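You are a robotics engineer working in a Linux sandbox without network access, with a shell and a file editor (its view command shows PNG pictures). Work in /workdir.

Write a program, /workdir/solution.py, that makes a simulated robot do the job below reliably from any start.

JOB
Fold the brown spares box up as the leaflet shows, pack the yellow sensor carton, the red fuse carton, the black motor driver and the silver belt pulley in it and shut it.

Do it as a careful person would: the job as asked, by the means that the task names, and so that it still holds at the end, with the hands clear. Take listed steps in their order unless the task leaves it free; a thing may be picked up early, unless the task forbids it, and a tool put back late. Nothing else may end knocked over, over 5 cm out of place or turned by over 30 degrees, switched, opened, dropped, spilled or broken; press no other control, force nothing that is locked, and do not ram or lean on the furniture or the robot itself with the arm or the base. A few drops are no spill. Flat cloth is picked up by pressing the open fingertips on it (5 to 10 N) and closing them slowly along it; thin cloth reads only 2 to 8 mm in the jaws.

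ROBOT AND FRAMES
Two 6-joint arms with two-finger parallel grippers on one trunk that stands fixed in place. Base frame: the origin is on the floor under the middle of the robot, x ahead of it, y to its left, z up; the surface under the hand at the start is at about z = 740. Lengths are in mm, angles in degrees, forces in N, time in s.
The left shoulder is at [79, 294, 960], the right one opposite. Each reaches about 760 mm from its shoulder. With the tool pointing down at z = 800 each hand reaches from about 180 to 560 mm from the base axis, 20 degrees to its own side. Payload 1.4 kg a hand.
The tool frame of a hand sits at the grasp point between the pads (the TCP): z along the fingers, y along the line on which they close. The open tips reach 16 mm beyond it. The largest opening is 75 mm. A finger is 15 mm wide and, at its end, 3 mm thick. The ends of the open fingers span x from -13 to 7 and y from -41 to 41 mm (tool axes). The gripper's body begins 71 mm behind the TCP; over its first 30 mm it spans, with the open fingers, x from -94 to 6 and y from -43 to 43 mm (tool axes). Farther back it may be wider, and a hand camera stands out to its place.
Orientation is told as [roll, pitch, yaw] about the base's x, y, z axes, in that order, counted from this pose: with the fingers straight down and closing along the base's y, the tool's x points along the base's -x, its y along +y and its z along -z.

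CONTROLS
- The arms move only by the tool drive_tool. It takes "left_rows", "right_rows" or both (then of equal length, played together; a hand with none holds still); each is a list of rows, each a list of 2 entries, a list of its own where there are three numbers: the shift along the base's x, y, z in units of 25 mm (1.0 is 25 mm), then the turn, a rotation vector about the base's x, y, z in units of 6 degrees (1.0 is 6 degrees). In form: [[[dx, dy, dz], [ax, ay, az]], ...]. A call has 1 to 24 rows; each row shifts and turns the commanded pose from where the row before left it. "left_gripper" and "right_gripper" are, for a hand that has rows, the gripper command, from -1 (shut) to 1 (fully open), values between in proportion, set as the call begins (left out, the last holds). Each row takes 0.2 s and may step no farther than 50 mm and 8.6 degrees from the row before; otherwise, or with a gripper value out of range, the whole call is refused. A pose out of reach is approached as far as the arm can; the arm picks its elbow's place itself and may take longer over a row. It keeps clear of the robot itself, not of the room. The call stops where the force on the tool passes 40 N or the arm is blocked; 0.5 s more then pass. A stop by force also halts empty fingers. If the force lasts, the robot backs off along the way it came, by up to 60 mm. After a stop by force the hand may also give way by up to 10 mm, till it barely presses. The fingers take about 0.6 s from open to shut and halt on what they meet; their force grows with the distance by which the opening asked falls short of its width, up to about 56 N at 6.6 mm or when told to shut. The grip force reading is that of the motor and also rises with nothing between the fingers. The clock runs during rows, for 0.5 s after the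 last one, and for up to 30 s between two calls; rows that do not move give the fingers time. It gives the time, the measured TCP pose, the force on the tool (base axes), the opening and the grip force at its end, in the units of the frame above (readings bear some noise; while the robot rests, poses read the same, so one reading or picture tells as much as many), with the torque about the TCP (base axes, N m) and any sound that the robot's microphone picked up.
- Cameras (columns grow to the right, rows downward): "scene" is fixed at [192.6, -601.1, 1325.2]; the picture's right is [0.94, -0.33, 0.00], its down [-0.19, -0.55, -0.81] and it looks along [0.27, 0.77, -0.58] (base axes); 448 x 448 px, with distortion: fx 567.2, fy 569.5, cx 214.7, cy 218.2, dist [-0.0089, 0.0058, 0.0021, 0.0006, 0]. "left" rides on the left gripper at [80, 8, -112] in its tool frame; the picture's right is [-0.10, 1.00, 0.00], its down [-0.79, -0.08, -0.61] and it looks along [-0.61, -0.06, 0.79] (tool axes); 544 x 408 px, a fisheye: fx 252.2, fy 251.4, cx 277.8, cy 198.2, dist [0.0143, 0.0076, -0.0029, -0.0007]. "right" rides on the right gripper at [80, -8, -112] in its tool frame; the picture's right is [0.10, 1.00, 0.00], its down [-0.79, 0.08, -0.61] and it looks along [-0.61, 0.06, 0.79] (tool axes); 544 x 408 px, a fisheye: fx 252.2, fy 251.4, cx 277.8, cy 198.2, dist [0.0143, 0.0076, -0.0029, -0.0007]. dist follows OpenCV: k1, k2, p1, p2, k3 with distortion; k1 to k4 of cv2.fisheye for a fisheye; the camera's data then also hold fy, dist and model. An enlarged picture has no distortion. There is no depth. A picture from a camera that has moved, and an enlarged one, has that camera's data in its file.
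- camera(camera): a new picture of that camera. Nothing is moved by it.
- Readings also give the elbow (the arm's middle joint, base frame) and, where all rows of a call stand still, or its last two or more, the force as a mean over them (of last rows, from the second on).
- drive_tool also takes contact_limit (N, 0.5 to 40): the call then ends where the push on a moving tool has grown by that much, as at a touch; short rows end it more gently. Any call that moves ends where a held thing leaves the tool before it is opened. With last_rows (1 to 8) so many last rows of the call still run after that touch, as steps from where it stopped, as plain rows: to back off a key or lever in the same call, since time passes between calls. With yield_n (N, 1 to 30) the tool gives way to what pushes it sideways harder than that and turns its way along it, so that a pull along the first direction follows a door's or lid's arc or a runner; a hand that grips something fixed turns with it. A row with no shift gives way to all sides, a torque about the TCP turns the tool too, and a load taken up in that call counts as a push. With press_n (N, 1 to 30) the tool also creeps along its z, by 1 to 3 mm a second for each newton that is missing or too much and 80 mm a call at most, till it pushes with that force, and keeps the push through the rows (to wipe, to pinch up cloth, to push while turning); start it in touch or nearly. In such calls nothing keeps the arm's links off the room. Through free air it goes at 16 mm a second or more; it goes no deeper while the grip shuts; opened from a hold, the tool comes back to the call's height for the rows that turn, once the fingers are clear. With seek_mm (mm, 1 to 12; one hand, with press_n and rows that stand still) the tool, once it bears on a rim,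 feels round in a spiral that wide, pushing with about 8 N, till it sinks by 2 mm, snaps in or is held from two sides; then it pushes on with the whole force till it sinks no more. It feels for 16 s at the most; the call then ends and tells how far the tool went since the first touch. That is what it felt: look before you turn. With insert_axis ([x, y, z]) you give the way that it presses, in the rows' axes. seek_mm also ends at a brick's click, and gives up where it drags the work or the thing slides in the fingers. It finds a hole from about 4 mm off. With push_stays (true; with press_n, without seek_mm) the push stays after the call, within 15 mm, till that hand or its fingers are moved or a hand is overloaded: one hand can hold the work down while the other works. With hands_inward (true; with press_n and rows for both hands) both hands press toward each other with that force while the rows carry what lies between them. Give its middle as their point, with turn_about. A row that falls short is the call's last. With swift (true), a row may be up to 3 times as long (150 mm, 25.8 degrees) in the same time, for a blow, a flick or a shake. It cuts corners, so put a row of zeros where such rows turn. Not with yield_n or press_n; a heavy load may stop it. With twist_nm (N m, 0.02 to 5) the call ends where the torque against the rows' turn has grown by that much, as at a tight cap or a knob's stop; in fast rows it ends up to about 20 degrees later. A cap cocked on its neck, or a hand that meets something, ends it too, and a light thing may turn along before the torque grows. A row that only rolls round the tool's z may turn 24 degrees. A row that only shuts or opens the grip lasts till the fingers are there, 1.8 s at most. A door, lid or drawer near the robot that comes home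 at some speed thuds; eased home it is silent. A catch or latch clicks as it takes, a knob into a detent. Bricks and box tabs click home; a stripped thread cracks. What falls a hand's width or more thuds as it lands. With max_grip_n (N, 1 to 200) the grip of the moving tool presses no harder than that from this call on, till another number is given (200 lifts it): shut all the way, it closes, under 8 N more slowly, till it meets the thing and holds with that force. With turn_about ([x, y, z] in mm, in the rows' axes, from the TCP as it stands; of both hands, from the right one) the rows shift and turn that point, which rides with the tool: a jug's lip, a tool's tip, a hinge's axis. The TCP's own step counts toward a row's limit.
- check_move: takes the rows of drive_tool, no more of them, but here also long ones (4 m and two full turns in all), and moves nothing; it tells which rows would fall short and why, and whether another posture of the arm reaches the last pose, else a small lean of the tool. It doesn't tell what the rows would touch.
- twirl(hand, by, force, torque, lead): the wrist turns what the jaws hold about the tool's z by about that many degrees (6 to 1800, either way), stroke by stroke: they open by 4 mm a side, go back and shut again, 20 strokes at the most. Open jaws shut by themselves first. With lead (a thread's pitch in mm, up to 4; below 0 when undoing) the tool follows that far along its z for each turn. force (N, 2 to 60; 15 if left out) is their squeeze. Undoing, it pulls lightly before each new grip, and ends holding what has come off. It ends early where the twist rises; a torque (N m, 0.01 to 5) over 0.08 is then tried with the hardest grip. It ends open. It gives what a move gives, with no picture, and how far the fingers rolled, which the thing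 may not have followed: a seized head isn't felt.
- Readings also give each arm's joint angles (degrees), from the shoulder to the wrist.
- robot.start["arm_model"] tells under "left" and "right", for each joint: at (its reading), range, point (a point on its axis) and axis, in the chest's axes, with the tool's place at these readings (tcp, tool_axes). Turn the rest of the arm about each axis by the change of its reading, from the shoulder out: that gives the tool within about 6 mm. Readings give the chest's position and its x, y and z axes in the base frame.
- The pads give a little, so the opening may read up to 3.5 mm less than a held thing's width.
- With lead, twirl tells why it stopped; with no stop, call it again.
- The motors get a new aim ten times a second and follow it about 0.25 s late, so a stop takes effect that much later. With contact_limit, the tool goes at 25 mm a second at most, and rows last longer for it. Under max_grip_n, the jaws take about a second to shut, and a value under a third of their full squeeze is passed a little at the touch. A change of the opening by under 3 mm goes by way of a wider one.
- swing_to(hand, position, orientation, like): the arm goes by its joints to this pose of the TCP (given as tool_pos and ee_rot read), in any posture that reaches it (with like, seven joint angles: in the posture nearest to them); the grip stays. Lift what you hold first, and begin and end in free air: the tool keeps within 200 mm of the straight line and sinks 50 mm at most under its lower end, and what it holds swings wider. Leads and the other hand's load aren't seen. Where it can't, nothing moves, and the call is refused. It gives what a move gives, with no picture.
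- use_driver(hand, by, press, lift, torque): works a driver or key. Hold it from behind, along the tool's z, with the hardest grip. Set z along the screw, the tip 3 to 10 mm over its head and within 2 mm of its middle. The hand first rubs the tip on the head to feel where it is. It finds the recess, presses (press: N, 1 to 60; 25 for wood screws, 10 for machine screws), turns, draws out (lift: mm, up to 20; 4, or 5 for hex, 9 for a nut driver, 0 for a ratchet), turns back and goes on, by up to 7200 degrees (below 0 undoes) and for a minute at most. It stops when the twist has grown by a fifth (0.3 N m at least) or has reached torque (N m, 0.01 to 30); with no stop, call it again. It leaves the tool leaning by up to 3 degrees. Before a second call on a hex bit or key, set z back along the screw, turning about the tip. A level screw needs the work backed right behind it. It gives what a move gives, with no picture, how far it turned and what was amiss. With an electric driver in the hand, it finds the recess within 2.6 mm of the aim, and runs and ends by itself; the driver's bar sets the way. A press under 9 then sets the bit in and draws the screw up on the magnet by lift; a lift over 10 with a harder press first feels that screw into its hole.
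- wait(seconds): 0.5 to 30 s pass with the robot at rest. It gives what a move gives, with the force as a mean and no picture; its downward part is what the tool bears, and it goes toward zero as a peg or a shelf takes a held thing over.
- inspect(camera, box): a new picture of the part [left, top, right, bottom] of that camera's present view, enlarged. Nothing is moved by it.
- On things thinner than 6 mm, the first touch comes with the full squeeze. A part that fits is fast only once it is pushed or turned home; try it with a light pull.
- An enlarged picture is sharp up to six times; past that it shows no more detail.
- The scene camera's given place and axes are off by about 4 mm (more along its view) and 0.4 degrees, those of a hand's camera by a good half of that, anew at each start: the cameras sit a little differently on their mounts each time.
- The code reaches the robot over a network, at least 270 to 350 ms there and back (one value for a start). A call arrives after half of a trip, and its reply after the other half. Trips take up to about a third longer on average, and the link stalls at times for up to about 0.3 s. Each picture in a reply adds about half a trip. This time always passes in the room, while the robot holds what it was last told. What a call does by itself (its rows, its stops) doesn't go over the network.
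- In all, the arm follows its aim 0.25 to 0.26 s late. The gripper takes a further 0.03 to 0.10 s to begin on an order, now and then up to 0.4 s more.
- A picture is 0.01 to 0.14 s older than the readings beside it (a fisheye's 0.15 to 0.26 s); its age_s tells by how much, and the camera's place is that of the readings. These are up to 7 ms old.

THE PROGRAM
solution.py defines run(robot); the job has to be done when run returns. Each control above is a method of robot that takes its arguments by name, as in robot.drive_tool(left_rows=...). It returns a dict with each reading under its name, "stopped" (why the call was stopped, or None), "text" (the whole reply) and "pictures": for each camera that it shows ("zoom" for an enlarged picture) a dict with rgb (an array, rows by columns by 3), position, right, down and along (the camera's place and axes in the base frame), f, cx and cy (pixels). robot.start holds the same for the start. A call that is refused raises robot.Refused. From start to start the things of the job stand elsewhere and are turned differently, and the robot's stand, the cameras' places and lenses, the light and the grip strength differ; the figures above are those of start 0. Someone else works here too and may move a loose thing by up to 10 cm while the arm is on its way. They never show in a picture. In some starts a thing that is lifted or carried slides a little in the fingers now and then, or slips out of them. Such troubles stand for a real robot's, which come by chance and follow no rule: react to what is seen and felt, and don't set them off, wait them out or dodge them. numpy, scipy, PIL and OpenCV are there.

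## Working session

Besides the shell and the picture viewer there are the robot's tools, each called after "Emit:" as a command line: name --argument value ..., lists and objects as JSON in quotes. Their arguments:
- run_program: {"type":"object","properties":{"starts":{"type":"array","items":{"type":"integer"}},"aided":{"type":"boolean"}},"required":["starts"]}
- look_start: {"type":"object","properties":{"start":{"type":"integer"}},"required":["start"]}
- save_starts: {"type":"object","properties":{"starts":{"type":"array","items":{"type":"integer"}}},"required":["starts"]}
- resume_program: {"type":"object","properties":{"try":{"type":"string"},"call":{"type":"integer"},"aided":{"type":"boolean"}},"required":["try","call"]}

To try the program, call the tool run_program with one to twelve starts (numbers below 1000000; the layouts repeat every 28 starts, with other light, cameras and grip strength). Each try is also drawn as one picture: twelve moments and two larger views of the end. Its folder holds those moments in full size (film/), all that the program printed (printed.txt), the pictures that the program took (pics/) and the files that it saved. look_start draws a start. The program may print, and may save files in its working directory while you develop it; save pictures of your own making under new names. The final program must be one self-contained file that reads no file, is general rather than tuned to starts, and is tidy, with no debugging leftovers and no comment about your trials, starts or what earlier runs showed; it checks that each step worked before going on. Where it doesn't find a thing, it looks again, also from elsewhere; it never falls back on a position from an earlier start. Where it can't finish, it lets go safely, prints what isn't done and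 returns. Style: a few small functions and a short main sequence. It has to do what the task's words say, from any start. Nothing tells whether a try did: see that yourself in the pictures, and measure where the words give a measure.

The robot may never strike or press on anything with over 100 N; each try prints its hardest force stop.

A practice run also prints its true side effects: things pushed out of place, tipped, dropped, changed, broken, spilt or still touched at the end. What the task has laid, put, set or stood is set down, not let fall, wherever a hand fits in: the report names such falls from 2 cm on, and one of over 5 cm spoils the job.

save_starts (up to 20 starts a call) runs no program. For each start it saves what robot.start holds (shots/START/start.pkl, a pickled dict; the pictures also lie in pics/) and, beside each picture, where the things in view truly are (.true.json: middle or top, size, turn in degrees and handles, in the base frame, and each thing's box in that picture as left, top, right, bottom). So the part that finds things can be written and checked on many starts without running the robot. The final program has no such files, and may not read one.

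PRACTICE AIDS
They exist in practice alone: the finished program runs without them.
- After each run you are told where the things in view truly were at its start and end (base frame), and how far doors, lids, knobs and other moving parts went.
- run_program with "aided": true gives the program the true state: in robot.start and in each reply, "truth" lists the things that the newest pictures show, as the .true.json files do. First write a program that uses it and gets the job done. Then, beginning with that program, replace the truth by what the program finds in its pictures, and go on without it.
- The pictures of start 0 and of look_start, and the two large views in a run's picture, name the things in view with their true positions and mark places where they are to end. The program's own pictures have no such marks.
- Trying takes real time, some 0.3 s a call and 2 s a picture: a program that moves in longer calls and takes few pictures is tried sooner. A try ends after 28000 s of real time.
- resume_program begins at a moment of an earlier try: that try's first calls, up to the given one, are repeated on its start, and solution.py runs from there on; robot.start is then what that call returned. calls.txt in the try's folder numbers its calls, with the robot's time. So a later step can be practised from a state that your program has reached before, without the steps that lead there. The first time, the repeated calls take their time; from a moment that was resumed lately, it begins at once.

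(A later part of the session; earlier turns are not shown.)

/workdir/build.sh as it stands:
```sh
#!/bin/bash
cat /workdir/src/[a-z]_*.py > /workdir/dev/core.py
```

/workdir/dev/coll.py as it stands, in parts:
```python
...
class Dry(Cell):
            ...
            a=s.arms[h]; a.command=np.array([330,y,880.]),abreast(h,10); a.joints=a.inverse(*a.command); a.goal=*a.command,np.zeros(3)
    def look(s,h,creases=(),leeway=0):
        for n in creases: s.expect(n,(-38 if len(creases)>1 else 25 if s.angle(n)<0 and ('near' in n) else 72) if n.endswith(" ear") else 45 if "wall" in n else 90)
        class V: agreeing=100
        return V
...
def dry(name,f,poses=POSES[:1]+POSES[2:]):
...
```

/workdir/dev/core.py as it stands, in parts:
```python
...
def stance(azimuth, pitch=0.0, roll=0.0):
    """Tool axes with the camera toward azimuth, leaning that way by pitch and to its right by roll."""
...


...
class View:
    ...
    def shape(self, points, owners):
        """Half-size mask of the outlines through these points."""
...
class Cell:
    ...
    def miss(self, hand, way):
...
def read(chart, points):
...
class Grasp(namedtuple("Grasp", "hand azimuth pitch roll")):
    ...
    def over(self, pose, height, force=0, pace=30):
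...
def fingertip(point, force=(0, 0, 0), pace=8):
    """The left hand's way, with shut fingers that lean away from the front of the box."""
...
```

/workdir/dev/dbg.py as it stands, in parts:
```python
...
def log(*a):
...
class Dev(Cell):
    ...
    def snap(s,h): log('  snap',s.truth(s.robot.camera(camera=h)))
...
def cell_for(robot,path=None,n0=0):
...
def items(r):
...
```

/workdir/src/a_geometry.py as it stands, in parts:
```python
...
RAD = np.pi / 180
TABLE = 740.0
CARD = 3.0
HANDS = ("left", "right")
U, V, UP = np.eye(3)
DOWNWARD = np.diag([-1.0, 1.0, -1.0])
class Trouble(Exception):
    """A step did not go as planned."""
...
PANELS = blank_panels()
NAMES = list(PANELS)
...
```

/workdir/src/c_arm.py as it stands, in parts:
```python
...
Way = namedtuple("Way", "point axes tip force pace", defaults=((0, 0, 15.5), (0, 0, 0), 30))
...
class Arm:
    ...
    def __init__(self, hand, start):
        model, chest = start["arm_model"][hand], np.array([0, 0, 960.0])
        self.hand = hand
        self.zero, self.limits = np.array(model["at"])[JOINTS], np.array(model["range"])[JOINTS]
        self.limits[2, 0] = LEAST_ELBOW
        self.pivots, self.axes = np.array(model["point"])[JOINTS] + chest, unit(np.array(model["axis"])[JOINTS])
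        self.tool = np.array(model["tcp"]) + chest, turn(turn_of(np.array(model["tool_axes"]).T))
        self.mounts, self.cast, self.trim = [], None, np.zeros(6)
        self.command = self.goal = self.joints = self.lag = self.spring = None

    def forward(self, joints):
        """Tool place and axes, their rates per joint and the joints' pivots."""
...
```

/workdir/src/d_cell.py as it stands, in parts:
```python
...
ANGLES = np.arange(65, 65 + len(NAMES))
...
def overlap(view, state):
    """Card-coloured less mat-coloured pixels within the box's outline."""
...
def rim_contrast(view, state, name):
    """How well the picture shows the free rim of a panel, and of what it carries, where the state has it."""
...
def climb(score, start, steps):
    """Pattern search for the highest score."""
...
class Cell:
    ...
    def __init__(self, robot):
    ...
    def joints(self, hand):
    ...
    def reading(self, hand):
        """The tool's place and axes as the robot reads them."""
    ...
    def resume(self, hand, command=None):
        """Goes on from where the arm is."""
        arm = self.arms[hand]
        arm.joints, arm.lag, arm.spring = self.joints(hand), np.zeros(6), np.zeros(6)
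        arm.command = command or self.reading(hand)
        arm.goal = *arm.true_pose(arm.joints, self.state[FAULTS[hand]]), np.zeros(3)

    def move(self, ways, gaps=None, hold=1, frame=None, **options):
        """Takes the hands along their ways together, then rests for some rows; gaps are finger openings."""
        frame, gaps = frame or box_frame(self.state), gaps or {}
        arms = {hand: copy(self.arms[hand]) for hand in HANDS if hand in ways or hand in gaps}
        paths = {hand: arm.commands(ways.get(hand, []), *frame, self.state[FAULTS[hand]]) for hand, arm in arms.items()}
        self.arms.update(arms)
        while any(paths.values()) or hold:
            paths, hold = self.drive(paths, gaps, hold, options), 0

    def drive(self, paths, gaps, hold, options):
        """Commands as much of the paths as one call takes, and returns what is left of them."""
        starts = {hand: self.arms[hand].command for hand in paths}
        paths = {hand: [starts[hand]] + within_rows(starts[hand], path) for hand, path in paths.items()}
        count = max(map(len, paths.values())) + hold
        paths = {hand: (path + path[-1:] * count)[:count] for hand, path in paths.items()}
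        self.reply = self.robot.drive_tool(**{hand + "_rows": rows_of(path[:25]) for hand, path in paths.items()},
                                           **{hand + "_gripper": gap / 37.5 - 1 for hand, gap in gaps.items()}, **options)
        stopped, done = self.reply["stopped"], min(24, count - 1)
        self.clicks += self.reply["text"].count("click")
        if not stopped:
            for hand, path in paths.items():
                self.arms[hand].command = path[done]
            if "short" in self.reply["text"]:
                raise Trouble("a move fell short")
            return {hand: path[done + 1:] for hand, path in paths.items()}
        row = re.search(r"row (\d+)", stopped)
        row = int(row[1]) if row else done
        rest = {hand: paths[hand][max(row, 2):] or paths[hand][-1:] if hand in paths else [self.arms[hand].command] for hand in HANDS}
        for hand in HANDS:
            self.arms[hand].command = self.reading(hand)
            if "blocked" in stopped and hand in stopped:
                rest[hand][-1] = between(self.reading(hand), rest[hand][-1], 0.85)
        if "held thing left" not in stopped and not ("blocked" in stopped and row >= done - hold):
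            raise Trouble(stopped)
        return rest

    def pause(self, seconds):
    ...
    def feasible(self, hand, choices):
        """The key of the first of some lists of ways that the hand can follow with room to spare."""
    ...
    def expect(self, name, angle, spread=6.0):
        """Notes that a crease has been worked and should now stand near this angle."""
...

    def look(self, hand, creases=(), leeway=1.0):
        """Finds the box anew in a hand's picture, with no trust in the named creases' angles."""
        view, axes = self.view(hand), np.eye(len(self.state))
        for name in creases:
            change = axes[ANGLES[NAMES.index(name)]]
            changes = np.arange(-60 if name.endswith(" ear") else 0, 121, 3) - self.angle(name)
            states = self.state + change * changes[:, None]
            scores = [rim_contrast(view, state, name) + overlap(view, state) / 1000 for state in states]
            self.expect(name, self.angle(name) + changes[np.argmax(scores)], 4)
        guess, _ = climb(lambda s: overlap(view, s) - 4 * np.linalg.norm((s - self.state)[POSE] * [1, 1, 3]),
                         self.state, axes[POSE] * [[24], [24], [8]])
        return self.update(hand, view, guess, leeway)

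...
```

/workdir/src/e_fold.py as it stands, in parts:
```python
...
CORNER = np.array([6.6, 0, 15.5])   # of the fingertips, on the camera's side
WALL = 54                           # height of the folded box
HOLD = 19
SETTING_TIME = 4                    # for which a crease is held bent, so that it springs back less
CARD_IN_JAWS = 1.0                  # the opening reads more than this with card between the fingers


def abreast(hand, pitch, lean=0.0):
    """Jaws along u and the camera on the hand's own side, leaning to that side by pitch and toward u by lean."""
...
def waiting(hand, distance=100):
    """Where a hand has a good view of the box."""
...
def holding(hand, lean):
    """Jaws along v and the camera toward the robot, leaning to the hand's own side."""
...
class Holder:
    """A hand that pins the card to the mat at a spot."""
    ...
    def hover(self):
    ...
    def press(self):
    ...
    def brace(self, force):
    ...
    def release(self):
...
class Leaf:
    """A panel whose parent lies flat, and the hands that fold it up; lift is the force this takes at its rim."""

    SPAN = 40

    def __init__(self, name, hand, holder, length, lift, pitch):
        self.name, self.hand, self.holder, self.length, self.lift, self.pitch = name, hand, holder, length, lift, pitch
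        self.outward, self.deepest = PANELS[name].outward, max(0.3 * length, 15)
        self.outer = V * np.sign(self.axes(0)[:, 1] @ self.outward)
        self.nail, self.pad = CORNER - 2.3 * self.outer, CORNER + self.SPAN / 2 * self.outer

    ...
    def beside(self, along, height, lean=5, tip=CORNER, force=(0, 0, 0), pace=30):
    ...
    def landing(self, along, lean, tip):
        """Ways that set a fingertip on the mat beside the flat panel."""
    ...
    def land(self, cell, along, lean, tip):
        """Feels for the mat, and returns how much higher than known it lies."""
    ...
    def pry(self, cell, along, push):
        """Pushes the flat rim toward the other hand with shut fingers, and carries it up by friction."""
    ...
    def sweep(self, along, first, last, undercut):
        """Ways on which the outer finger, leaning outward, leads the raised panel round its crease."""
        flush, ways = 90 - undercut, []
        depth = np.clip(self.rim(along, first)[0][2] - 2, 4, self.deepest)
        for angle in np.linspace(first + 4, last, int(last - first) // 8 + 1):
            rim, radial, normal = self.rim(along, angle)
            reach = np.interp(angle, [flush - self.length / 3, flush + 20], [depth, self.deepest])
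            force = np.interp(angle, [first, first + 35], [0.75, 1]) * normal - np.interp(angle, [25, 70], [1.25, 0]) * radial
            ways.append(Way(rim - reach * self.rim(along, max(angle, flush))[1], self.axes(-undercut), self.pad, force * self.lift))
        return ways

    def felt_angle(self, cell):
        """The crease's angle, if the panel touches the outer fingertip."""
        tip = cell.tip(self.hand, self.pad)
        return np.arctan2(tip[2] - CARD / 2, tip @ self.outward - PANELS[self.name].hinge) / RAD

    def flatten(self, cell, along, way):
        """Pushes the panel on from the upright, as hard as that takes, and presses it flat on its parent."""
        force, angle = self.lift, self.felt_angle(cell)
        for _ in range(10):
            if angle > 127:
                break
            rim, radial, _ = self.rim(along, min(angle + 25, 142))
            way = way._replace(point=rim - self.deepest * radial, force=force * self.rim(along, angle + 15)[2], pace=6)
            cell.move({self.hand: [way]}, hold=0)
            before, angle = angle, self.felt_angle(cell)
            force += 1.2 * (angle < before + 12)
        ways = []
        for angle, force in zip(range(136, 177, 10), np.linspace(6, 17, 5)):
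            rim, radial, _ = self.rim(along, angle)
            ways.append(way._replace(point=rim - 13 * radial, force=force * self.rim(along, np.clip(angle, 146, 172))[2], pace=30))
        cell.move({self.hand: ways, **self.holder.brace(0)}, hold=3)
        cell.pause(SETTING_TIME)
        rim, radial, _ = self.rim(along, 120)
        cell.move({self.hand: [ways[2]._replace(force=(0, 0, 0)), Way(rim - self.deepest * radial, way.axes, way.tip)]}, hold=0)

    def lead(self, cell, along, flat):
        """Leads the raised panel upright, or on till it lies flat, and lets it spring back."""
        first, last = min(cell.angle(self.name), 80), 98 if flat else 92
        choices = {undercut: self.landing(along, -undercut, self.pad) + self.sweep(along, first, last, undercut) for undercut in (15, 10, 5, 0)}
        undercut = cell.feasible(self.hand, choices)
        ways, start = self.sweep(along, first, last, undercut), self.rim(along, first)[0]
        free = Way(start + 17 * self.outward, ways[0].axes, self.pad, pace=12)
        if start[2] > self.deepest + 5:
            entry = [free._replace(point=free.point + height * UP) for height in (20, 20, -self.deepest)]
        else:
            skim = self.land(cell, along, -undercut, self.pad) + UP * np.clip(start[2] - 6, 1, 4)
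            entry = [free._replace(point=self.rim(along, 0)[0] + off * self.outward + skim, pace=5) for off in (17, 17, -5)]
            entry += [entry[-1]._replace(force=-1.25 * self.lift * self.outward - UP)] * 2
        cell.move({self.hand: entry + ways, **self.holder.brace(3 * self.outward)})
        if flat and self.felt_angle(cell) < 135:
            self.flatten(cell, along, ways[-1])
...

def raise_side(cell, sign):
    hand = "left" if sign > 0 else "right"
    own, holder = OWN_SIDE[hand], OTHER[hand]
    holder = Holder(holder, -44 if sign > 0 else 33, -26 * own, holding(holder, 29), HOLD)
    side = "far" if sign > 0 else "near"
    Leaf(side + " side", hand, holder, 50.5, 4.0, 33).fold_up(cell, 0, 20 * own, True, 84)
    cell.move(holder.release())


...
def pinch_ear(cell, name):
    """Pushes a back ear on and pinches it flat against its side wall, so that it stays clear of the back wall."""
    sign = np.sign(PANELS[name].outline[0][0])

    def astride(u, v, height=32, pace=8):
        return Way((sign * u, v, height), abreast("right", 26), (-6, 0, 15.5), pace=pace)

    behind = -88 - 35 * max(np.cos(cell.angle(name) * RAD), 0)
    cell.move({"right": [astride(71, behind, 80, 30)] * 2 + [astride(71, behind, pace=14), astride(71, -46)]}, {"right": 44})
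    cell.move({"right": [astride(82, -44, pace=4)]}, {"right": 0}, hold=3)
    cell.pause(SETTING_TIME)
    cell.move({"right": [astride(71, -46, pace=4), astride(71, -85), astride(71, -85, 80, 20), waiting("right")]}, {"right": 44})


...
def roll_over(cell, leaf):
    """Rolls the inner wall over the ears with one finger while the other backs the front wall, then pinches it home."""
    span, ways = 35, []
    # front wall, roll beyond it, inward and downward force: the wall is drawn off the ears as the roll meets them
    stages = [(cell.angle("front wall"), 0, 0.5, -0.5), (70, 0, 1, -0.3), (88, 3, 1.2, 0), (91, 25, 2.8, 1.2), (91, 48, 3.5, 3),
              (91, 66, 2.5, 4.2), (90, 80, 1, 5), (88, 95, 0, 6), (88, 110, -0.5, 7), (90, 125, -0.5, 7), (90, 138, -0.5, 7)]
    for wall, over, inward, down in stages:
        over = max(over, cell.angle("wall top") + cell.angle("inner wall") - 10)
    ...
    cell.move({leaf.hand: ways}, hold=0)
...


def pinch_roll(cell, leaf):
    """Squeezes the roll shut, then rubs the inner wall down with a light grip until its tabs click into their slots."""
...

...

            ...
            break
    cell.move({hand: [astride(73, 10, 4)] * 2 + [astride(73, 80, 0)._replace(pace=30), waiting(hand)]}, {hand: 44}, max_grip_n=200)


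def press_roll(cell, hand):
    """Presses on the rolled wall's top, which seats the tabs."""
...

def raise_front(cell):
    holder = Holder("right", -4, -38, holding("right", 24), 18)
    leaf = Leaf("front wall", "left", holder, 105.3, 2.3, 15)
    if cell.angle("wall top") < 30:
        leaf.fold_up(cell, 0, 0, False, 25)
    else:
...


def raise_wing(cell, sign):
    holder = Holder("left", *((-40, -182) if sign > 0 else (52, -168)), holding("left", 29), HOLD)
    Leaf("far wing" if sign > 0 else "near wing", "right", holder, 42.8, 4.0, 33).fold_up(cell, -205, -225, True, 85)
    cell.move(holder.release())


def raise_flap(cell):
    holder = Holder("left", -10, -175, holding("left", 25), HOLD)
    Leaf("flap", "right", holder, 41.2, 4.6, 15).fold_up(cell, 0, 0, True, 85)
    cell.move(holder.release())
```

```bash
cd /workdir; for r in 069 070 071 072 073 074 075 076; do echo "== $r"; grep -B3 -A2 -m1 SOUND runs/${r}_*/log.txt | cut -c1-150; done; grep -h "WT=" runs/069_*/log.txt | tail -12 | cut -c1-120; cat runs/083_start10/stretch.txt | tail -12
```

```text
== 069
== 070
t378 l(0,68,15)e(-9,-3,5) g21 b1.3 IW=60
t380 l(0,72,12)e(-8,-6,8) g16 b1.2 IW=92 WT=76 FFE=92
[left tool]
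SOUND heard: click, click []
t383 l(0,73,8)e(-6,-2,0) g10 b0.9 IW=96 WT=84 FFE=90
grip 5.6
== 071
== 072
== 073
t378 l(0,67,12)e(-5,-3,4) g30 
t381 l(0,75,16)e(-4,-4,3) g9 IW=111 WT=69
t382 l(0,73,16)e(-3,0,2) g8.9 b1.1 
SOUND heard: click, click []
t384 l(0,78,7)e(-5,-4,7) g17 b1.1 IW=101 WT=80
t386 l(0,73,10)e(-3,0,-2) g10 
== 074
t378 l(0,67,12)e(-5,-4,4) g30 
t380 l(0,75,16)e(-4,-4,3) g9 IW=112 WT=68
t382 l(0,73,16)e(-2,0,3) g8.9 b1.3 
SOUND heard: click, click []
t384 l(0,78,7)e(-4,-5,8) g17 b1.1 IW=101 WT=80
t386 l(0,73,10)e(-2,0,-1) g10 
== 075
t384 l(0,67,12)e(-4,0,3) g30 (420,64,741,-1,0)
t386 l(0,75,16)e(2,-9,2) g8.6 (423,53,742,-1,0) IW=111 WT=69
t388 l(0,73,16)e(2,-5,2) g9.1 b1.2 (424,56,742,0,0)
SOUND heard: click, click []
t390 l(0,78,7)e(0,-10,7) g16 b1.1 IW=100 WT=80
t392 l(0,73,10)e(1,0,0) g9.9 (424,60,742,0,1)
== 076
t385 l(0,67,12)e(-3,1,3) g33 (419,66,742,-1,0) IW=55 WT=96
t387 l(0,75,16)e(1,-11,3) g8.5 (423,51,742,0,0) IW=113 WT=67
t388 l(0,73,16)e(1,-4,2) g9.1 b1.1 (423,57,742,0,0)
SOUND heard: click, click []
t391 l(0,78,7)e(-1,-10,7) g16 b1.1 IW=100 WT=80
t392 l(0,73,10)e(1,-1,0) g10 (423,59,742,0,0)
  snap (419,62,741,1,0) FBE=78 WT=10 FW=40
t374 l(0,47,30)e(-7,-6,-3) g35 b0.8 WT=99 IW=35 FW=90 NFE=91 NS=90
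t380 l(0,72,12)e(-6,-6,7) g18 b1.2 WT=83 IW=80 FFE=93
t385 l(0,73,8)e(-8,-5,-4) g10 b0.8 (419,60,741,1,0) IW=109 WT=70 FFE=90
t388 l(0,73,4)e(-8,-4,-6) g9.6 b0.8 IW=105 WT=75
t374 l 30 6.8 (0,2,0,3,4,0) (18,27,116,12,76,24) (-2,0,6) 2 
t375 l 35 7.4 (0,3,0,3,4,0) (22,30,113,16,85,25) (-3,0,8) 3 
t376 l 34 7.6 (0,2,0,4,4,-1) (23,31,112,16,87,25) (-3,0,6) 1 
t377 l 37 8.2 (0,2,0,5,3,0) (24,35,111,18,90,26) (-1,-1,4) 2 
t378 l 35 8.4 (0,3,0,5,4,0) (25,35,110,19,92,26) (-3,1,5) 1 
t380 l 34 7.8 (0,3,0,4,4,-1) (26,36,108,22,94,27) (-1,3,7) 1 
t382 l 32 7.2 (0,3,0,3,3,-1) (27,37,106,24,97,28) (-2,3,8) 1 
t383 l 27 6.2 (1,3,0,3,2,0) (28,38,106,25,99,28) (2,-1,1) 1 stopped in row 1 (left hand): the held thing left the tool; 
t384 l 24 5.6 (0,3,0,3,2,0) (28,38,106,25,99,28) (-3,1,3) 1 
t384 r 100 16.2 (-1,6,3,5,8,-2) (33,49,92,21,77,56) (-5,1,22) 1 
t386 l 24 6.3 (1,3,0,3,3,-1) (28,38,105,26,99,29) (-5,5,4) 1 
t387 l 25 6.3 (1,3,0,2,3,-1) (28,38,105,26,99,29) (-5,5,4) 0 
```

```bash
cd /workdir; ./lg 082_start28 2 3 | sed -E 's/t[0-9]+\|/|/g; s/ b0\.[89]//g; s/t[0-9]+ //g; s/ g40//g' | cut -c1-3800
```

```text
/workdir/runs/082_start28
STEP 2 front ears in|l(0,155,115)e(2,0,-1) r(0,-155,115)e(-2,-1,2)| L33 l 179 (399,52,0)| L34 r 227 (399,52,0)| W red(542,276,0)|l(0,100,115)e(1,1,2) r(0,-170,75)e(-1,-4,-3)|r(0,-170,3)e(-2,-2,-1)| L35 l 202 (398,52,0)|l(91,110,28)e(0,1,2) g46|FS=83|TROUBLE stopped in row 20 (right hand): the force on the tool passed its limit at 40 N (the readings are from after the stop); the commanded pose is now the measured one []|PRINT Trouble: stopped in row 20 (right hand): the force on the tool passed its limit at 40 N (the readings are from after the stop); the commanded pose is now the measured one|l(443,134,46)e(1,-2,0) g6.5 r(398,-119,18)e(1,1,0) (398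,39,742,2,0) FFE=66|(396,37,741,3,0) FFE=54|l(443,134,115)e(-3,1,-3) g22 (389,33,741,4,0) FFE=39 FS=79|r(398,-119,114)e(-2,-2,-3) g14|l(300,280,130)e(-1,1,0) g22|r(300,-280,130)e(0,-1,0) g14|| L36 l 289 (388,36,5)| L37 r 299 (390,35,5)|l(0,155,115)e(0,-2,1) r(0,-155,115)e(0,0,1)| L38 l 156 (389,36,5)| L39 r 196 (389,35,5)| W red(540,278,1)|l(376,194,3)e(-4,0,-3) b0.7 r(413,-254,3)e(-1,1,-1)|l(396,210,3)e(0,3,-4) b0.6 r(396,-240,3)e(-2,2,-1) (396,49,741,0,0)|l(396,210,75)e(-2,1,-1) r(396,-240,75)e(1,4,-1)|l(0,155,115)e(-2,-1,-1) r(0,-155,115)e(0,3,3)| L40 l 165 (396,52,1)| L41 r 208 (396,51,1)| W|l(0,100,115)e(0,0,0) r(0,-170,75)e(-1,-3,0)|r(0,-170,3)e(-2,-2,-2)| L42 l 215 (394,50,0) FFE=39|l(68,102,28)e(1,-1,3) g46||l(61,39,27)e(3,-7,-2) g6.6 (396,49,743,0,1) FFE=150 L=3 FS=87 BW=-4|l(42,74,28)e(0,-3,3) g5.9 FFE=90 L=1 BW=-1 FS=80|l(0,100,115)e(0,0,-2) g30 FFE=88| L43 l 171 (394,49,0) FFE=96|l(-106,100,28)e(0,1,0) g46||l(-51,99,28)e(-2,4,0) g5.9 NFE=45 NS=91|l(-65,110,28)e(1,0,0) g5.8 NFE=25|l(0,100,115)e(0,-2,3) g30 NFE=11| L44 l 152 (395,50,0) NFE=10|l(-75,109,28)e(0,0,-1) g46||l(-66,46,27)e(0,-4,-1) g6.5 NFE=144|l(-51,74,28)e(2,1,-1) g5.8 (396,49,741,0,0) NFE=85|l(0,100,115)e(-2,0,-1) g30| L45 l 158 (395,50,1) NFE=81|r(0,-170,75)e(3,0,0)| zoom|KEEP k2 call 179|STEP 3 back ears in|l(0,155,115)e(-1,1,-1) r(0,-155,115)e(1,3,1)| L46 l 176 (396,51,1)| L47 r 190 (397,52,1)| W|r(0,-100,115)e(0,1,2) l(0,162,75)e(2,0,1)|l(0,162,3)e(-3,1,-5)| L48 r 198 (395,51,1) FBE=-0|r(91,-110,28)e(0,-1,1) g46|(399,48,742,1,0) FBE=2 FS=87|r(61,-39,27)e(5,7,-3) g6.9 FBE=149 FS=92 FW=-2|r(42,-74,28)e(-1,2,3) g6.2 FBE=87 FS=80|r(0,-100,115)e(-1,-1,-4) g30| L49 r 195 (396,51,1) FBE=90|r(71,-46,32)e(3,-26,1) g44 FBE=97 FW=0 FS=72|r(82,-44,32)e(6,-29,3) FBE=106 FS=83|r(0,-100,115)e(0,1,-4) g44 (401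,49,741,2,0) FBE=87 FS=70|r(-107,-100,28)e(0,-1,1) g46||r(-51,-99,28)e(-1,-4,1) g6.4 NBE=42 NS=89|r(-65,-110,28)e(1,-1,-1) g6.3 NBE=20|r(0,-100,115)e(2,-1,3) g30 NBE=8| L50 r 122 (406,50,1) FBE=102 NS=87 NBE=9|r(-80,-110,28)e(-1,-2,-1) g45||r(-66,-46,27)e(0,4,-2) g7.1 NBE=141 NS=92|r(-51,-74,28)e(1,-3,-3) g7.2 NBE=82|r(0,-100,115)e(-1,-2,-3) g30| L51 r 117 (404,50,1) NS=91 NBE=78|r(-71,-46,32)e(0,-2,1) g44 NBE=125|r(-82,-44,32)e(0,-4,1) g5.3 (404,50,741,3,0) NBE=172|r(0,-100,115)e(0,1,6) g44 NBE=102 NS=90|l(0,162,75)e(3,-1,0)| zoom|KEEP k3 call 219|
```

```bash
cd /workdir; python3 - <<'E'
p='src/d_cell.py'; s=open(p).read()
s=s.replace("""        arm.command = command or self.reading(hand)
""","""        arm.command, arm.adrift = command or self.reading(hand), False
""")
s=s.replace("""            paths, hold = self.drive(paths, gaps, hold, options), 0

""","""            paths, hold = self.drive(paths, gaps, hold, options), 0
        for hand, arm in arms.items():
            if arm.adrift and not arm.spring.any() and self.tip(hand)[2] > WALL + 8:
                self.resume(hand, arm.forward(self.joints(hand) + arm.lag + arm.trim)[:2])

""")
s=s.replace("""            self.arms[hand].command = self.reading(hand)
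            if "blocked\"""","""            self.arms[hand].command, self.arms[hand].adrift = self.reading(hand), True
            if "blocked\"""")
old=s[s.index("    def look(self, hand, creases=()"):s.index("        guess, _ = climb(lambda s: overlap(view, s) - 4")]
new='''    def choose(self, view, shapes):
        """Takes on the one of some sets of crease angles that fits a view best."""
        def score(shape):
            state = self.state.copy()
            state[ANGLES[[NAMES.index(name) for name in shape]]] = list(shape.values())
            return rim_contrast(view, state, next(iter(shape))) + overlap(view, state) / 1000

        for name, angle in max(shapes, key=score).items():
            self.expect(name, angle, 4)

    def look(self, hand, creases=(), leeway=1.0, shapes=()):
        """Finds the box anew in a hand's picture, with no trust in the named creases, or in one of some shapes."""
        view, axes = self.view(hand), np.eye(len(self.state))
        for name in creases:
            self.choose(view, [{name: angle} for angle in range(-60 if name.endswith(" ear") else 0, 121, 3)])
        if shapes:
            self.choose(view, shapes)
'''
s=s.replace(old,new)
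open(p,'w').write(s)
p='src/c_arm.py'; s=open(p).read()
s=s.replace("""        self.command = self.goal = self.joints = self.lag = self.spring = None
""","""        self.command = self.goal = self.joints = self.lag = self.spring = None
        self.adrift = False   # after a stop the command is only roughly known, till the arm next rests in free air
""")
open(p,'w').write(s)
p='src/a_geometry.py'; s=open(p).read()
s=s.replace("CARD = 3.0\n","CARD = 3.0\nWALL = 54   # height of the folded box\n")
open(p,'w').write(s)
p='src/e_fold.py'; s=open(p).read()
s=s.replace("WALL = 54                           # height of the folded box\n","")
s=s.replace("CARD_IN_JAWS = 1.0                  # the opening reads more than this with card between the fingers\n","")
old=s[s.index("    def felt_angle(self, cell):"):s.index("def raise_side(cell, sign):")]
new='''    def felt_angle(self, cell):
        """The crease's angle by the place of the outer fingertip; 0 if that cannot be on the panel."""
        tip = cell.tip(self.hand, self.pad)
        out, up = tip @ self.outward - PANELS[self.name].hinge, tip[2] - CARD / 2
        return np.arctan2(max(up, 0), out) / RAD if 14 < np.hypot(out, up) < self.length + 1 else 0

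    def flatten(self, cell, along, way):
        """Pushes the upright panel on, always square to it, till it is pressed on its parent; returns whether it is."""
        force, aim = np.linalg.norm(way.force), 98
        for _ in range(14):
            angle = self.felt_angle(cell)
            stiffness = np.interp(angle, [90, 170], [0.07, 0.2])
            force = max(force + (aim - angle) * stiffness, 1.5)
            if angle < 55 or force > 15:
                break
            aim = angle + min(18 if angle < 150 else 25, (17 - force) / stiffness)
            rim, radial, _ = self.rim(along, aim)
            way = way._replace(point=rim - self.deepest * radial, force=force * self.rim(along, min(angle + 4, 170))[2], pace=8)
            cell.move({self.hand: [way], **self.holder.brace(3 * self.outward * np.sin(aim * RAD))}, hold=0)
        if angle > 145:
            cell.pause(SETTING_TIME)
        rim, radial, _ = self.rim(along, 120)
        back = rim - self.deepest * radial if angle > 55 else rim + 20 * UP
        cell.move({self.hand: [way._replace(force=(0, 0, 0), pace=30), Way(back, way.axes, way.tip)]}, hold=0)
        return angle > 145

    def lead(self, cell, along, flat):
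        """Leads the raised panel upright, or on till it lies flat, and lets it spring back; returns whether it got there."""
        first, last = min(cell.angle(self.name), 80), 98 if flat else 92
        choices = {undercut: self.landing(along, -undercut, self.pad) + self.sweep(along, first, last, undercut)
                   for undercut in (15, 10, 5, 0)}
        undercut = cell.feasible(self.hand, choices)
        ways, start = self.sweep(along, first, last, undercut), self.rim(along, first)[0]
        if start[2] > self.deepest + 12:
            outside, height = start + 17 * self.outward, start[2] - self.deepest - 7
            entry = [Way(outside + 20 * UP, ways[0].axes, self.pad)] * 2
        else:
            outside, entry = self.rim(along, 0)[0] + 17 * self.outward, []
            height = self.land(cell, along, -undercut, self.pad)[2] + np.clip(start[2] - 6, 1, 4)
        entry += [Way(np.r_[outside[:2], height], ways[0].axes, self.pad, pace=12)] * 2
        entry += [entry[-1]._replace(point=np.r_[start[:2], height] - 5 * self.outward, pace=5)]
        entry += [entry[-1]._replace(force=np.interp(first, [25, 60], [1, 0]) * (-1.25 * self.lift * self.outward - UP))] * 2
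        cell.move({self.hand: entry + ways, **self.holder.brace(3 * self.outward)})
        done = not flat or self.flatten(cell, along, ways[-1])
        away = ways[-1]._replace(point=ways[-1].point + 35 * self.outward + 25 * UP, force=(0, 0, 0))
        cell.move({self.hand: [away, self.beside(along, 75)], **self.holder.brace(0)})
        return done

    def fold_up(self, cell, pry_at, along, rest):
        """Folds the panel, again and again until it stays up at about its angle of rest."""
        hand, holder, flat = self.hand, self.holder, rest > 90
        cell.move({hand: [self.beside(pry_at, 75)], **holder.hover()}, dict.fromkeys(HANDS, 0))
        cell.look(holder.hand, leeway=3)
        cell.move(holder.press())
        cell.look(hand, leeway=5)
        for tries, push in enumerate(np.array([1, 1.12, 0.88, 1.05, 0.93, 1.12]) * self.push):
            if cell.angle(self.name) < 12:
                cell.move({}, {hand: 0}, hold=2)
                self.pry(cell, pry_at, push)
                cell.expect(self.name, 10, 7)
                cell.look(hand, leeway=8)
                if self.rim(along, cell.angle(self.name))[0][2] < 3:
                    continue
            cell.move({}, {hand: self.SPAN}, hold=2)
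            done = self.lead(cell, along, flat)
            for name in NAMES:
                if PANELS[name].parent == self.name:
                    cell.expect(name, -40 if flat and done else 0, 12)
            cell.look(hand, [self.name], leeway=6)
            if cell.angle(self.name) > rest - 14 and (done or tries > 2):
                return cell.expect(self.name, rest, 4)
        raise Trouble(f"the {self.name} does not come up")


'''
s=s.replace(old,new)
s=s.replace('''    """A panel whose parent lies flat, and the hands that fold it up; lift is the force this takes at its rim."""''','''    """A panel whose parent lies flat, and the hands that fold it up; lift is the force this takes at its rim,
    push the one that makes the rim cling to a fingertip."""''')
s=s.replace('''    def __init__(self, name, hand, holder, length, lift, pitch):
        self.name, self.hand, self.holder, self.length, self.lift, self.pitch = name, hand, holder, length, lift, pitch
''','''    def __init__(self, name, hand, holder, length, lift=4.0, push=8.2, pitch=33):
        self.name, self.hand, self.holder, self.length = name, hand, holder, length
        self.lift, self.push, self.pitch = lift, push, pitch
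''')
s=s.replace('''            force = np.interp(angle, [first, first + 35], [0.75, 1]) * normal - np.interp(angle, [25, 70], [1.25, 0]) * radial
''','''            force = np.interp(angle - first, [0, 35], [0.75 if first < 45 else 0.3, 1]) * normal
            force -= np.interp(angle, [25, 70], [1.25, 0]) * radial
''')
s=s.replace('''Leaf(side + " side", hand, holder, 50.5, 4.0, 33).fold_up(cell, 0, 20 * own, True, 84)''','''Leaf(side + " side", hand, holder, 50.5).fold_up(cell, 0, 20 * own, 93)''')
s=s.replace('''"right", holder, 42.8, 4.0, 33).fold_up(cell, -205, -225, True, 85)''','''"right", holder, 42.8).fold_up(cell, -205, -225, 102)''')
s=s.replace('''holder, 41.2, 4.6, 15).fold_up(cell, 0, 0, True, 85)''','''holder, 41.2, 4.6, 9.4, 15).fold_up(cell, 0, 0, 102)''')
s=s.replace('''    holder = Holder("right", -4, -38, holding("right", 24), 18)
    leaf = Leaf("front wall", "left", holder, 105.3, 2.3, 15)''','''    holder = Holder("right", 0, -36, abreast("right", 34), 18)
    leaf = Leaf("front wall", "left", holder, 105.3, 2.3, 6, 15)''').replace("leaf.fold_up(cell, 0, 0, False, 25)","leaf.fold_up(cell, 0, 0, 41)")
s=s.replace('''    def astride(u, v, height=32, pace=8):
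        return Way((sign * u, v, height),''','''    leaning = 45 * max(np.cos(cell.angle(PANELS[name].parent) * RAD), 0)

    def astride(u, v, height=32, pace=8):
        return Way((sign * (u + leaning), v, height),''').replace('''    sign = np.sign(PANELS[name].outline[0][0])

    leaning''','''    sign = np.sign(PANELS[name].outline[0][0])
    leaning''')
open(p,'w').write(s)
E
./build.sh; sed -i 's/def look(s,h,creases=(),leeway=0):/def look(s,h,creases=(),leeway=0,shapes=()):/' dev/coll.py
cat > tmp/t8.py <<'E'
import sys; sys.path.insert(0,'dev')
from coll import *
for v,pitch in((-36,34),(-30,38),(-44,28)):
    def f(c):
        for n in NAMES:
            if 'side' in n or n.endswith(' ear'): c.expect(n,90)
        holder = Holder("right", 0, v, abreast("right", pitch), 18)
        leaf = Leaf("front wall", "left", holder, 105.3, 2.3, 6, 15)
        leaf.fold_up(c,0,0,41); roll_over(c,leaf)
    dry('front %d %d'%(v,pitch),f,[(387,15,0),(396,50,0),(405,85,4),(405,50,-4)])
E
python3 tmp/t8.py
```

```text
front -36 34            15@13(9,6)  89@28 40 |  15@13(9,6)  97@28 40 |  15@13(9,6)  96@8 38 |  15@13(9,6) 107@23 37
front -30 38            18@13(9,6)  89@28 40 |  18@13(9,6)  97@28 40 |  18@13(9,6)  96@8 40 |  18@13(9,6) 107@23 37
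front -44 28             7@13(21,19)  89@28 40 |   9@13(9,6)  97@28 40 |   9@13(9,6)  96@8 36 |   9@13(9,6) 107@23 37
```

```bash
cd /workdir; for r in 070 071 072; do echo "== $r"; sed -n '5,30p' runs/${r}_*/solution.py | cut -c1-170; grep -v "^ " runs/${r}_*/log.txt | tail -11 | cut -c1-110; done
```

```text
== 070
    stages = [(cell.angle("front wall"), 0, 0.5, -0.5), (70, 0, 1, -0.3), (88, 3, 1.2, 0), (91, 25, 2.8, 1.2), (91, 48, 3.5, 3),
              (91, 66, 2.5, 4.2), (90, 80, 1, 5), (88, 95, 0, 6), (88, 110, -0.5, 7), (90, 125, -0.5, 7), (90, 138, -0.5, 7)]
    for wall, over, inward, down in stages:
        angles = {"front wall": wall, "wall top": over * 0.6, "inner wall": over * 0.4}
        point = on_panel(cell, "inner wall", (0, 134.3 + np.interp(over, [90, 135], [27, 32]), 0), angles)[0]
        axes = leaf.axes(np.interp(over, [80, 135], [-26, -10]))
        ways.append(Way(point, axes, CORNER - (span / 2 + 1.5) * leaf.outer, -inward * V - down * UP, 9))
    outside = ways[0]._replace(point=ways[0].point + 32 * V, force=(0, 0, 0), pace=30)
    cell.move({leaf.hand: [outside._replace(point=outside.point + 25 * UP), outside]}, {leaf.hand: span})
    cell.move({leaf.hand: ways}, hold=0)
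    hand = leaf.hand
    cell.move({hand: [Way((0, 66, 21), leaf.axes(0), CORNER, -3 * UP, 5)]}, {hand: 24})
    cell.move({hand: [Way((0, 68, 15), leaf.axes(4), CORNER, -4 * UP, 4)]}, {hand: 20}, hold=2)
    cell.move({hand: [Way((0, 72, 12), leaf.axes(4), CORNER, -8 * UP, 3)]}, {hand: 13}, hold=2)
    cell.move({hand: [Way((0, 73.3, 8), leaf.axes(2), CORNER, -12 * UP, 3)]}, {hand: 9.5}, hold=2)
    log('grip',cell.reply['left_finger_force'])
    cell.move({hand: [Way((0, 73.3, 4), leaf.axes(2), CORNER, -20 * UP, 3)]}, hold=2)
    cell.zoom((0,70,30),70)
    cell.move({hand: [Way((0, 73.3, 14), leaf.axes(0), CORNER)] * 2 + [Way((0, 73.3, 80), leaf.axes(0), CORNER), waiting(hand)]}, {hand: 40})
def run(robot):
    c=cell_for(robot,'068/wall')
    c.snap('left'); c.look('left',['front wall'],leeway=8)
    leaf = Leaf("front wall", "left", None, 105.3, 2.3, 15)
    roll(c,leaf)
    c.snap('left')
    ax=abreast('left',0)
SOUND heard: click, click []
t383 l(0,73,8)e(-6,-2,0) g10 b0.9 IW=96 WT=84 FFE=90
grip 5.6
t385 l(0,73,4)e(-7,-2,-6) g9.9 b0.8 
t391 l(0,100,115)e(-1,-1,-2) g40 IW=94
t394 l(0,73,55)e(-1,-3,-1) g5.2 
t396 l(0,73,54)e(-2,-3,-4) g5.2 b0.7 
t398 l(0,73,54)e(-2,-3,-5) g5.2 b0.8 
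t399 l(0,73,54)e(-2,-3,-5) g5.2 b0.8 WT=88 IW=91
t401 l(0,73,54)e(-3,-3,-6) g5.2 b0.8 WT=90 IW=89
t404 l(0,73,90)e(1,-4,-1) g5.2 
== 071
    c.snap('left'); c.look('left',['front wall'],leeway=8)
    holder = Holder("right", -4, -38, holding("right", 24), 18)
    leaf = Leaf("front wall", "left", None, 105.3, 2.3, 15)
    roll_over(c,leaf); c.move(holder.release()); stand_by(c,['right'])
    for n in ('front wall','wall top','inner wall'): c.expect(n,90,1)
    for n in ('far front ear','near front ear','far side','near side'): c.expect(n,90,1)
    c.look('left',leeway=4); press_roll(c,'left'); c.snap('left'); c.keep('front')
    raise_wing(c,1); raise_wing(c,-1); c.keep('wings'); raise_flap(c); stand_by(c); c.look('right'); c.zoom((0,-100,20),220); c.keep('flap')
    place_card(c,np.array([345,60,0]),TRAY_SPOTS); c.keep('slid')
    h=Holder('left',0,75,holding('left',35),12,WALL)
    c.move(h.hover(),{'left':0}); c.move(h.press()); c.move(h.brace(-2*V)); lift_lid(c)
    c.move({'right':[Way((0,-260,190),abreast('right',10))]}); c.look('right',['back wall'],leeway=5); c.zoom((0,-100,60),220); c.keep('lifted')
    a=c.angle('back wall')+c.angle('lid'); w=lid_way(c,a); o=w._replace(point=w.point-55*V,force=(0,0,0),pace=30)
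    c.move({'right':[o._replace(point=o.point+90*UP),o]},{'right':0})
    for a,b in ((a,60),(60,90),(90,115),(115,130),(130,145)): c.move({'right':lid_ways(c,a,b)})
    c.zoom((0,0,60),200)
    c.move(h.release()); c.move({'left':[waiting('left',200)]})
    for a,b in ((145,158),(158,168),(168,182)): c.move({'right':lid_ways(c,a,b)}); c.snap('left')
    w=lid_way(c,182); c.move({'right':[w._replace(force=-10*UP)]}); c.pause(5); c.snap('left')
    c.move({'right':[w._replace(force=(0,0,0)),w._replace(point=w.point+100*UP,force=(0,0,0),pace=10)]}); c.snap('left'); c.zoom((0,0,40),160)
t367 l(0,173,56)e(-1,2,0) g35 
t374 l(0,47,30)e(-6,-6,-2) g35 b0.9 WT=99 IW=33 FW=90 NFE=91 NS=90
t376 l(0,66,21)e(-6,-1,-1) g23 b0.8 IW=56
t378 l(0,68,15)e(-6,-4,6) g21 b1.3 IW=59
t380 l(0,72,11)e(-6,-7,9) g18 b1.3 WT=87 IW=74 FFE=93
t382 l(0,73,8)e(-6,-6,13) g12 b1.3 WT=70 IW=102
t383 l(0,73,4)e(-9,-5,11) g12 b1.1 
TROUBLE stopped in row 2 (left hand): the force on the tool passed its limit at 40 N (the readings are from af
== 072
    c.snap('left'); c.look('left',['front wall'],leeway=8)
    holder = Holder("right", -4, -38, holding("right", 24), 18)
    leaf = Leaf("front wall", "left", None, 105.3, 2.3, 15)
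    roll_over(c,leaf); assert c.clicks>1; c.move(holder.release()); stand_by(c,['right'])
    for n in ('front wall','wall top','inner wall'): c.expect(n,90,1)
    for n in ('far front ear','near front ear','far side','near side'): c.expect(n,90,1)
    c.look('left',leeway=4); press_roll(c,'left'); c.snap('left'); c.keep('front')
    raise_wing(c,1); raise_wing(c,-1); c.keep('wings'); raise_flap(c); stand_by(c); c.look('right'); c.zoom((0,-100,20),220); c.keep('flap')
    place_card(c,np.array([345,60,0]),TRAY_SPOTS); c.keep('slid')
    h=Holder('left',0,75,holding('left',35),12,WALL)
    c.move(h.hover(),{'left':0}); c.move(h.press()); c.move(h.brace(-2*V)); lift_lid(c)
    c.move({'right':[Way((0,-260,190),abreast('right',10))]}); c.look('right',['back wall'],leeway=5); c.zoom((0,-100,60),220); c.keep('lifted')
    a=c.angle('back wall')+c.angle('lid'); w=lid_way(c,a); o=w._replace(point=w.point-55*V,force=(0,0,0),pace=30)
    c.move({'right':[o._replace(point=o.point+90*UP),o]},{'right':0})
    for a,b in ((a,60),(60,90),(90,115),(115,130),(130,145)): c.move({'right':lid_ways(c,a,b)})
    c.zoom((0,0,60),200)
    c.move(h.release()); c.move({'left':[waiting('left',200)]})
    for a,b in ((145,158),(158,168),(168,182)): c.move({'right':lid_ways(c,a,b)}); c.snap('left')
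    w=lid_way(c,182); c.move({'right':[w._replace(force=-10*UP)]}); c.pause(5); c.snap('left')
    c.move({'right':[w._replace(force=(0,0,0)),w._replace(point=w.point+100*UP,force=(0,0,0),pace=10)]}); c.snap('left'); c.zoom((0,0,40),160)
t383 l(0,76,6)e(-3,-8,5) g30 
t385 l(0,68,16)e(-3,-3,-1) g30 b0.8 
t388 l(0,76,6)e(-2,-10,5) g29 b1.0 IW=62 WT=96
t390 l(0,76,6)e(-2,-9,6) g29 
t392 l(0,68,16)e(-2,-4,2) g30 b1.2 IW=71 WT=85
t395 l(0,76,6)e(-1,-9,6) g27 b1.1 WT=89
t397 l(0,76,6)e(-1,-7,6) g27 
t399 l(0,68,16)e(-1,-3,-1) g30 b0.8 IW=68
t402 l(0,76,6)e(1,-9,7) g26 b1.1 IW=72
t404 l(0,76,6)e(-1,-7,7) g26 
t408 l(0,100,115)e(-2,1,-2) g44 IW=40 WT=57 FW=52 NFE=88
```

```bash
cd /workdir; python3 - <<'E'
p='src/e_fold.py'; s=open(p).read()
s=s.replace('''    """Rolls the inner wall over the ears with one finger while the other backs the front wall, then pinches it home."""''','''    """Rolls the inner wall over the ears with one finger while the other backs the front wall; returns whether it went over."""''')
s=s.replace('''    cell.move({leaf.hand: ways}, hold=0)
    pinch_roll(cell, leaf)
''','''    cell.move({leaf.hand: ways}, hold=0)
    return cell.miss(leaf.hand, ways[-1])[2] > -16
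''')
s=s.replace('''    cell.move({hand: [astride(73, 10, 4)] * 2 + [astride(73, 80, 0)._replace(pace=30), waiting(hand)]}, {hand: 44}, max_grip_n=200)
''','')
old=s[s.index("def raise_front(cell):"):s.index("def raise_wing(cell, sign):")]
new='''def rolled(wall, top, inner):
    return {"front wall": wall, "wall top": top, "inner wall": inner}


def front_stands(cell, clicked=False):
    """Looks down on the front wall: does it stand rolled over, or how far has it sprung back?"""
    sprung = [rolled(wall, top, inner) for wall in range(0, 66, 5) for top in (3, 25, 50) for inner in (0, 22, 45, 68)]
    cell.move({"left": [Way((-20, 50, 110), stance(180, 10))], "right": [waiting("right", 155)]}, {"left": 75}, hold=2)
    cell.look("left", leeway=8, shapes=[rolled(90, 85, 95)] + ([] if clicked else sprung))
    return clicked or cell.angle("front wall") > 78


def roll_front(cell):
    holder = Holder("right", 0, -32, abreast("right", 36), 18)
    leaf = Leaf("front wall", "left", holder, 105.3, 2.3, 6, 15)
    if cell.angle("front wall") < 27:
        leaf.fold_up(cell, 0, 0, 41)
    else:
        cell.move({"left": [waiting("left", 155)], **holder.hover()}, {"right": 0})
        cell.move(holder.press())
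        cell.look("left", leeway=3)
    if roll_over(cell, leaf):
        pinch_roll(cell, leaf)
    else:
        cell.move({"left": [Way((0, 80, 85), leaf.axes(-10), CORNER, pace=15)]})
        cell.move(holder.release())
    free = Way((0, 75, cell.tip("left", CORNER)[2]), leaf.axes(2), CORNER)
    cell.move({"left": [free] * 3 + [free._replace(point=(0, 75, 90))]}, {"left": 75}, hold=0, max_grip_n=200)


def raise_front(cell):
    clicks = cell.clicks
    if cell.angle("front wall") < 5 or not front_stands(cell):
        roll_front(cell)
        if not front_stands(cell, cell.clicks >= clicks + 2):
            raise Trouble("the front wall's tabs do not hold")
    for name in "far side", "near side", "far front ear", "near front ear", "front wall":
        cell.expect(name, 90, 1)
    if cell.clicks < clicks + 2:
        press_roll(cell, "left")


'''
s=s.replace(old,new)
open(p,'w').write(s)
E
./build.sh
cat > solution.py <<'E'
import sys; sys.path.insert(0,'/workdir/dev')
from dbg import *
def run(robot):
    c=cell_for(robot,'068/ears')
    holder = Holder("right", 0, -32, abreast("right", 36), 18)
    leaf = Leaf("front wall", "left", holder, 105.3, 2.3, 6, 15)
    c.move({'left': [leaf.beside(0, 75)], **holder.hover()}, dict.fromkeys(HANDS, 0))
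    c.look('right', leeway=3); c.move(holder.press()); c.look('left',leeway=5)
    for push,tr in ((4.7,1),(4.7,0),(6,0),(7,0)):
        log('PUSH',push); c.trace=tr
        leaf.pry(c,0,push); c.trace=0; c.snap('left')
        if c.last.get('FW',0)>1: break
E
```

```text
(no output)
```

Emit:
resume_program --try "068_start10" --call 117 --aided true

```text
start 10: the program ran to its end; ended at 377 s after 39 calls; force stops 0; side effects: spares box is still touched; picture: runs/084_start10/film.png
truly, at the start (base frame, mm): brown spares box middle [367.0, 24.0, 741.0], turned 157.0 degrees; yellow sensor carton middle [565.0, 170.0, 750.0], turned 21.0 degrees; brown spares box inside top [367.0, 22.0, 743.0], turned 157.0 degrees; red fuse carton middle [617.0, 71.0, 750.0], turned 158.0 degrees; black motor driver middle [631.0, -19.0, 749.0], turned -92.0 degrees; silver belt pulley middle [624.0, -140.0, 750.0], turned -59.0 degrees; yellow plug middle [303.0, -431.0, 746.0], turned -90.0 degrees; yellow plug middle [303.0, -471.0, 746.0], turned -90.0 degrees; yellow plug middle [303.0, -391.0, 746.0], turned -90.0 degrees; yellow plug middle [303.0, -511.0, 746.0], turned -90.0 degrees; brown spares box right front ear middle [307.0, 161.0, 741.0], turned to -0.0 degrees (shut 90.0, open 0.0); brown spares box right side middle [267.0, 67.0, 741.0], turned to -0.0 degrees (shut 90.0, open 0.0); yellow lead middle [460.0, -432.0, 743.0]; yellow lead middle [460.0, -472.0, 743.0]; brown spares box front wall middle [408.0, 118.0, 741.0], turned to -0.0 degrees (shut 90.0, open 0.0); brown spares box wall top middle [419.0, 144.0, 741.0], turned to -0.0 degrees (shut 90.0, open 0.0)
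truly, at the end (base frame, mm): brown spares box middle [417.0, 64.0, 741.0], turned -180.0 degrees; yellow sensor carton middle [582.0, 172.0, 750.0], turned 14.0 degrees; brown spares box inside top [417.0, 62.0, 743.0], turned -180.0 degrees; red fuse carton middle [617.0, 71.0, 750.0], turned 158.0 degrees; black motor driver middle [631.0, -19.0, 749.0], turned -92.0 degrees; silver belt pulley middle [624.0, -140.0, 750.0], turned -59.0 degrees; brown spares box right back ear middle [360.0, -12.0, 768.0], turned to 84.9 degrees (shut 90.0, open 0.0); brown spares box back wall middle [417.0, -39.0, 742.0], turned to 0.2 degrees (shut 90.0, open 0.0); brown spares box left back ear middle [473.0, -12.0, 767.0], turned to 85.3 degrees (shut 90.0, open 0.0); brown spares box inner wall middle [416.0, 221.0, 753.0], turned to -0.2 degrees (shut 90.0, open 0.0); brown spares box right side middle [331.0, 63.0, 767.0], turned to 87.0 degrees (shut 90.0, open 0.0); brown spares box left side middle [501.0, 64.0, 767.0], turned to 89.7 degrees (shut 90.0, open 0.0); brown spares box wall top middle [416.0, 195.0, 743.0], turned to 21.5 degrees (shut 90.0, open 0.0); brown spares box right front ear middle [360.0, 140.0, 768.0], turned to 83.3 degrees (shut 90.0, open 0.0); brown spares box left front ear middle [471.0, 141.0, 767.0], turned to 82.9 degrees (shut 90.0, open 0.0); brown spares box front wall middle [416.0, 166.0, 741.0], turned to -0.0 degrees (shut 90.0, open 0.0)
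truly, parts that move: brown spares box right front ear turns from 90 (shut) to 0 (open) degrees: -0 at the start, -78.9 to 144.9 on the way, 83.3 at the end; brown spares box right side turns from 90 (shut) to 0 (open) degrees: -0 at the start, -0 to 161.4 on the way, 87 at the end; brown spares box front wall turns from 90 (shut) to 0 (open) degrees: -0 at the start, -1.4 to 11.3 on the way, -0 at the end; brown spares box wall top turns from 90 (shut) to 0 (open) degrees: -0 at the start, -0.5 to 50.1 on the way, 21.5 at the end; brown spares box inner wall turns from 90 (shut) to 0 (open) degrees: -0 at the start, -0.3 to 14.6 on the way, -0.2 at the end; brown spares box left front ear turns from 90 (shut) to 0 (open) degrees: -0 at the start, -78.9 to 147.4 on the way, 82.9 at the end; brown spares box lid turns from 90 (shut) to 0 (open) degrees: -0 at the start, -0.1 to 0.6 on the way, 0 at the end; brown spares box back wall turns from 90 (shut) to 0 (open) degrees: -0 at the start, -0.8 to 0.8 on the way, 0.2 at the end
```

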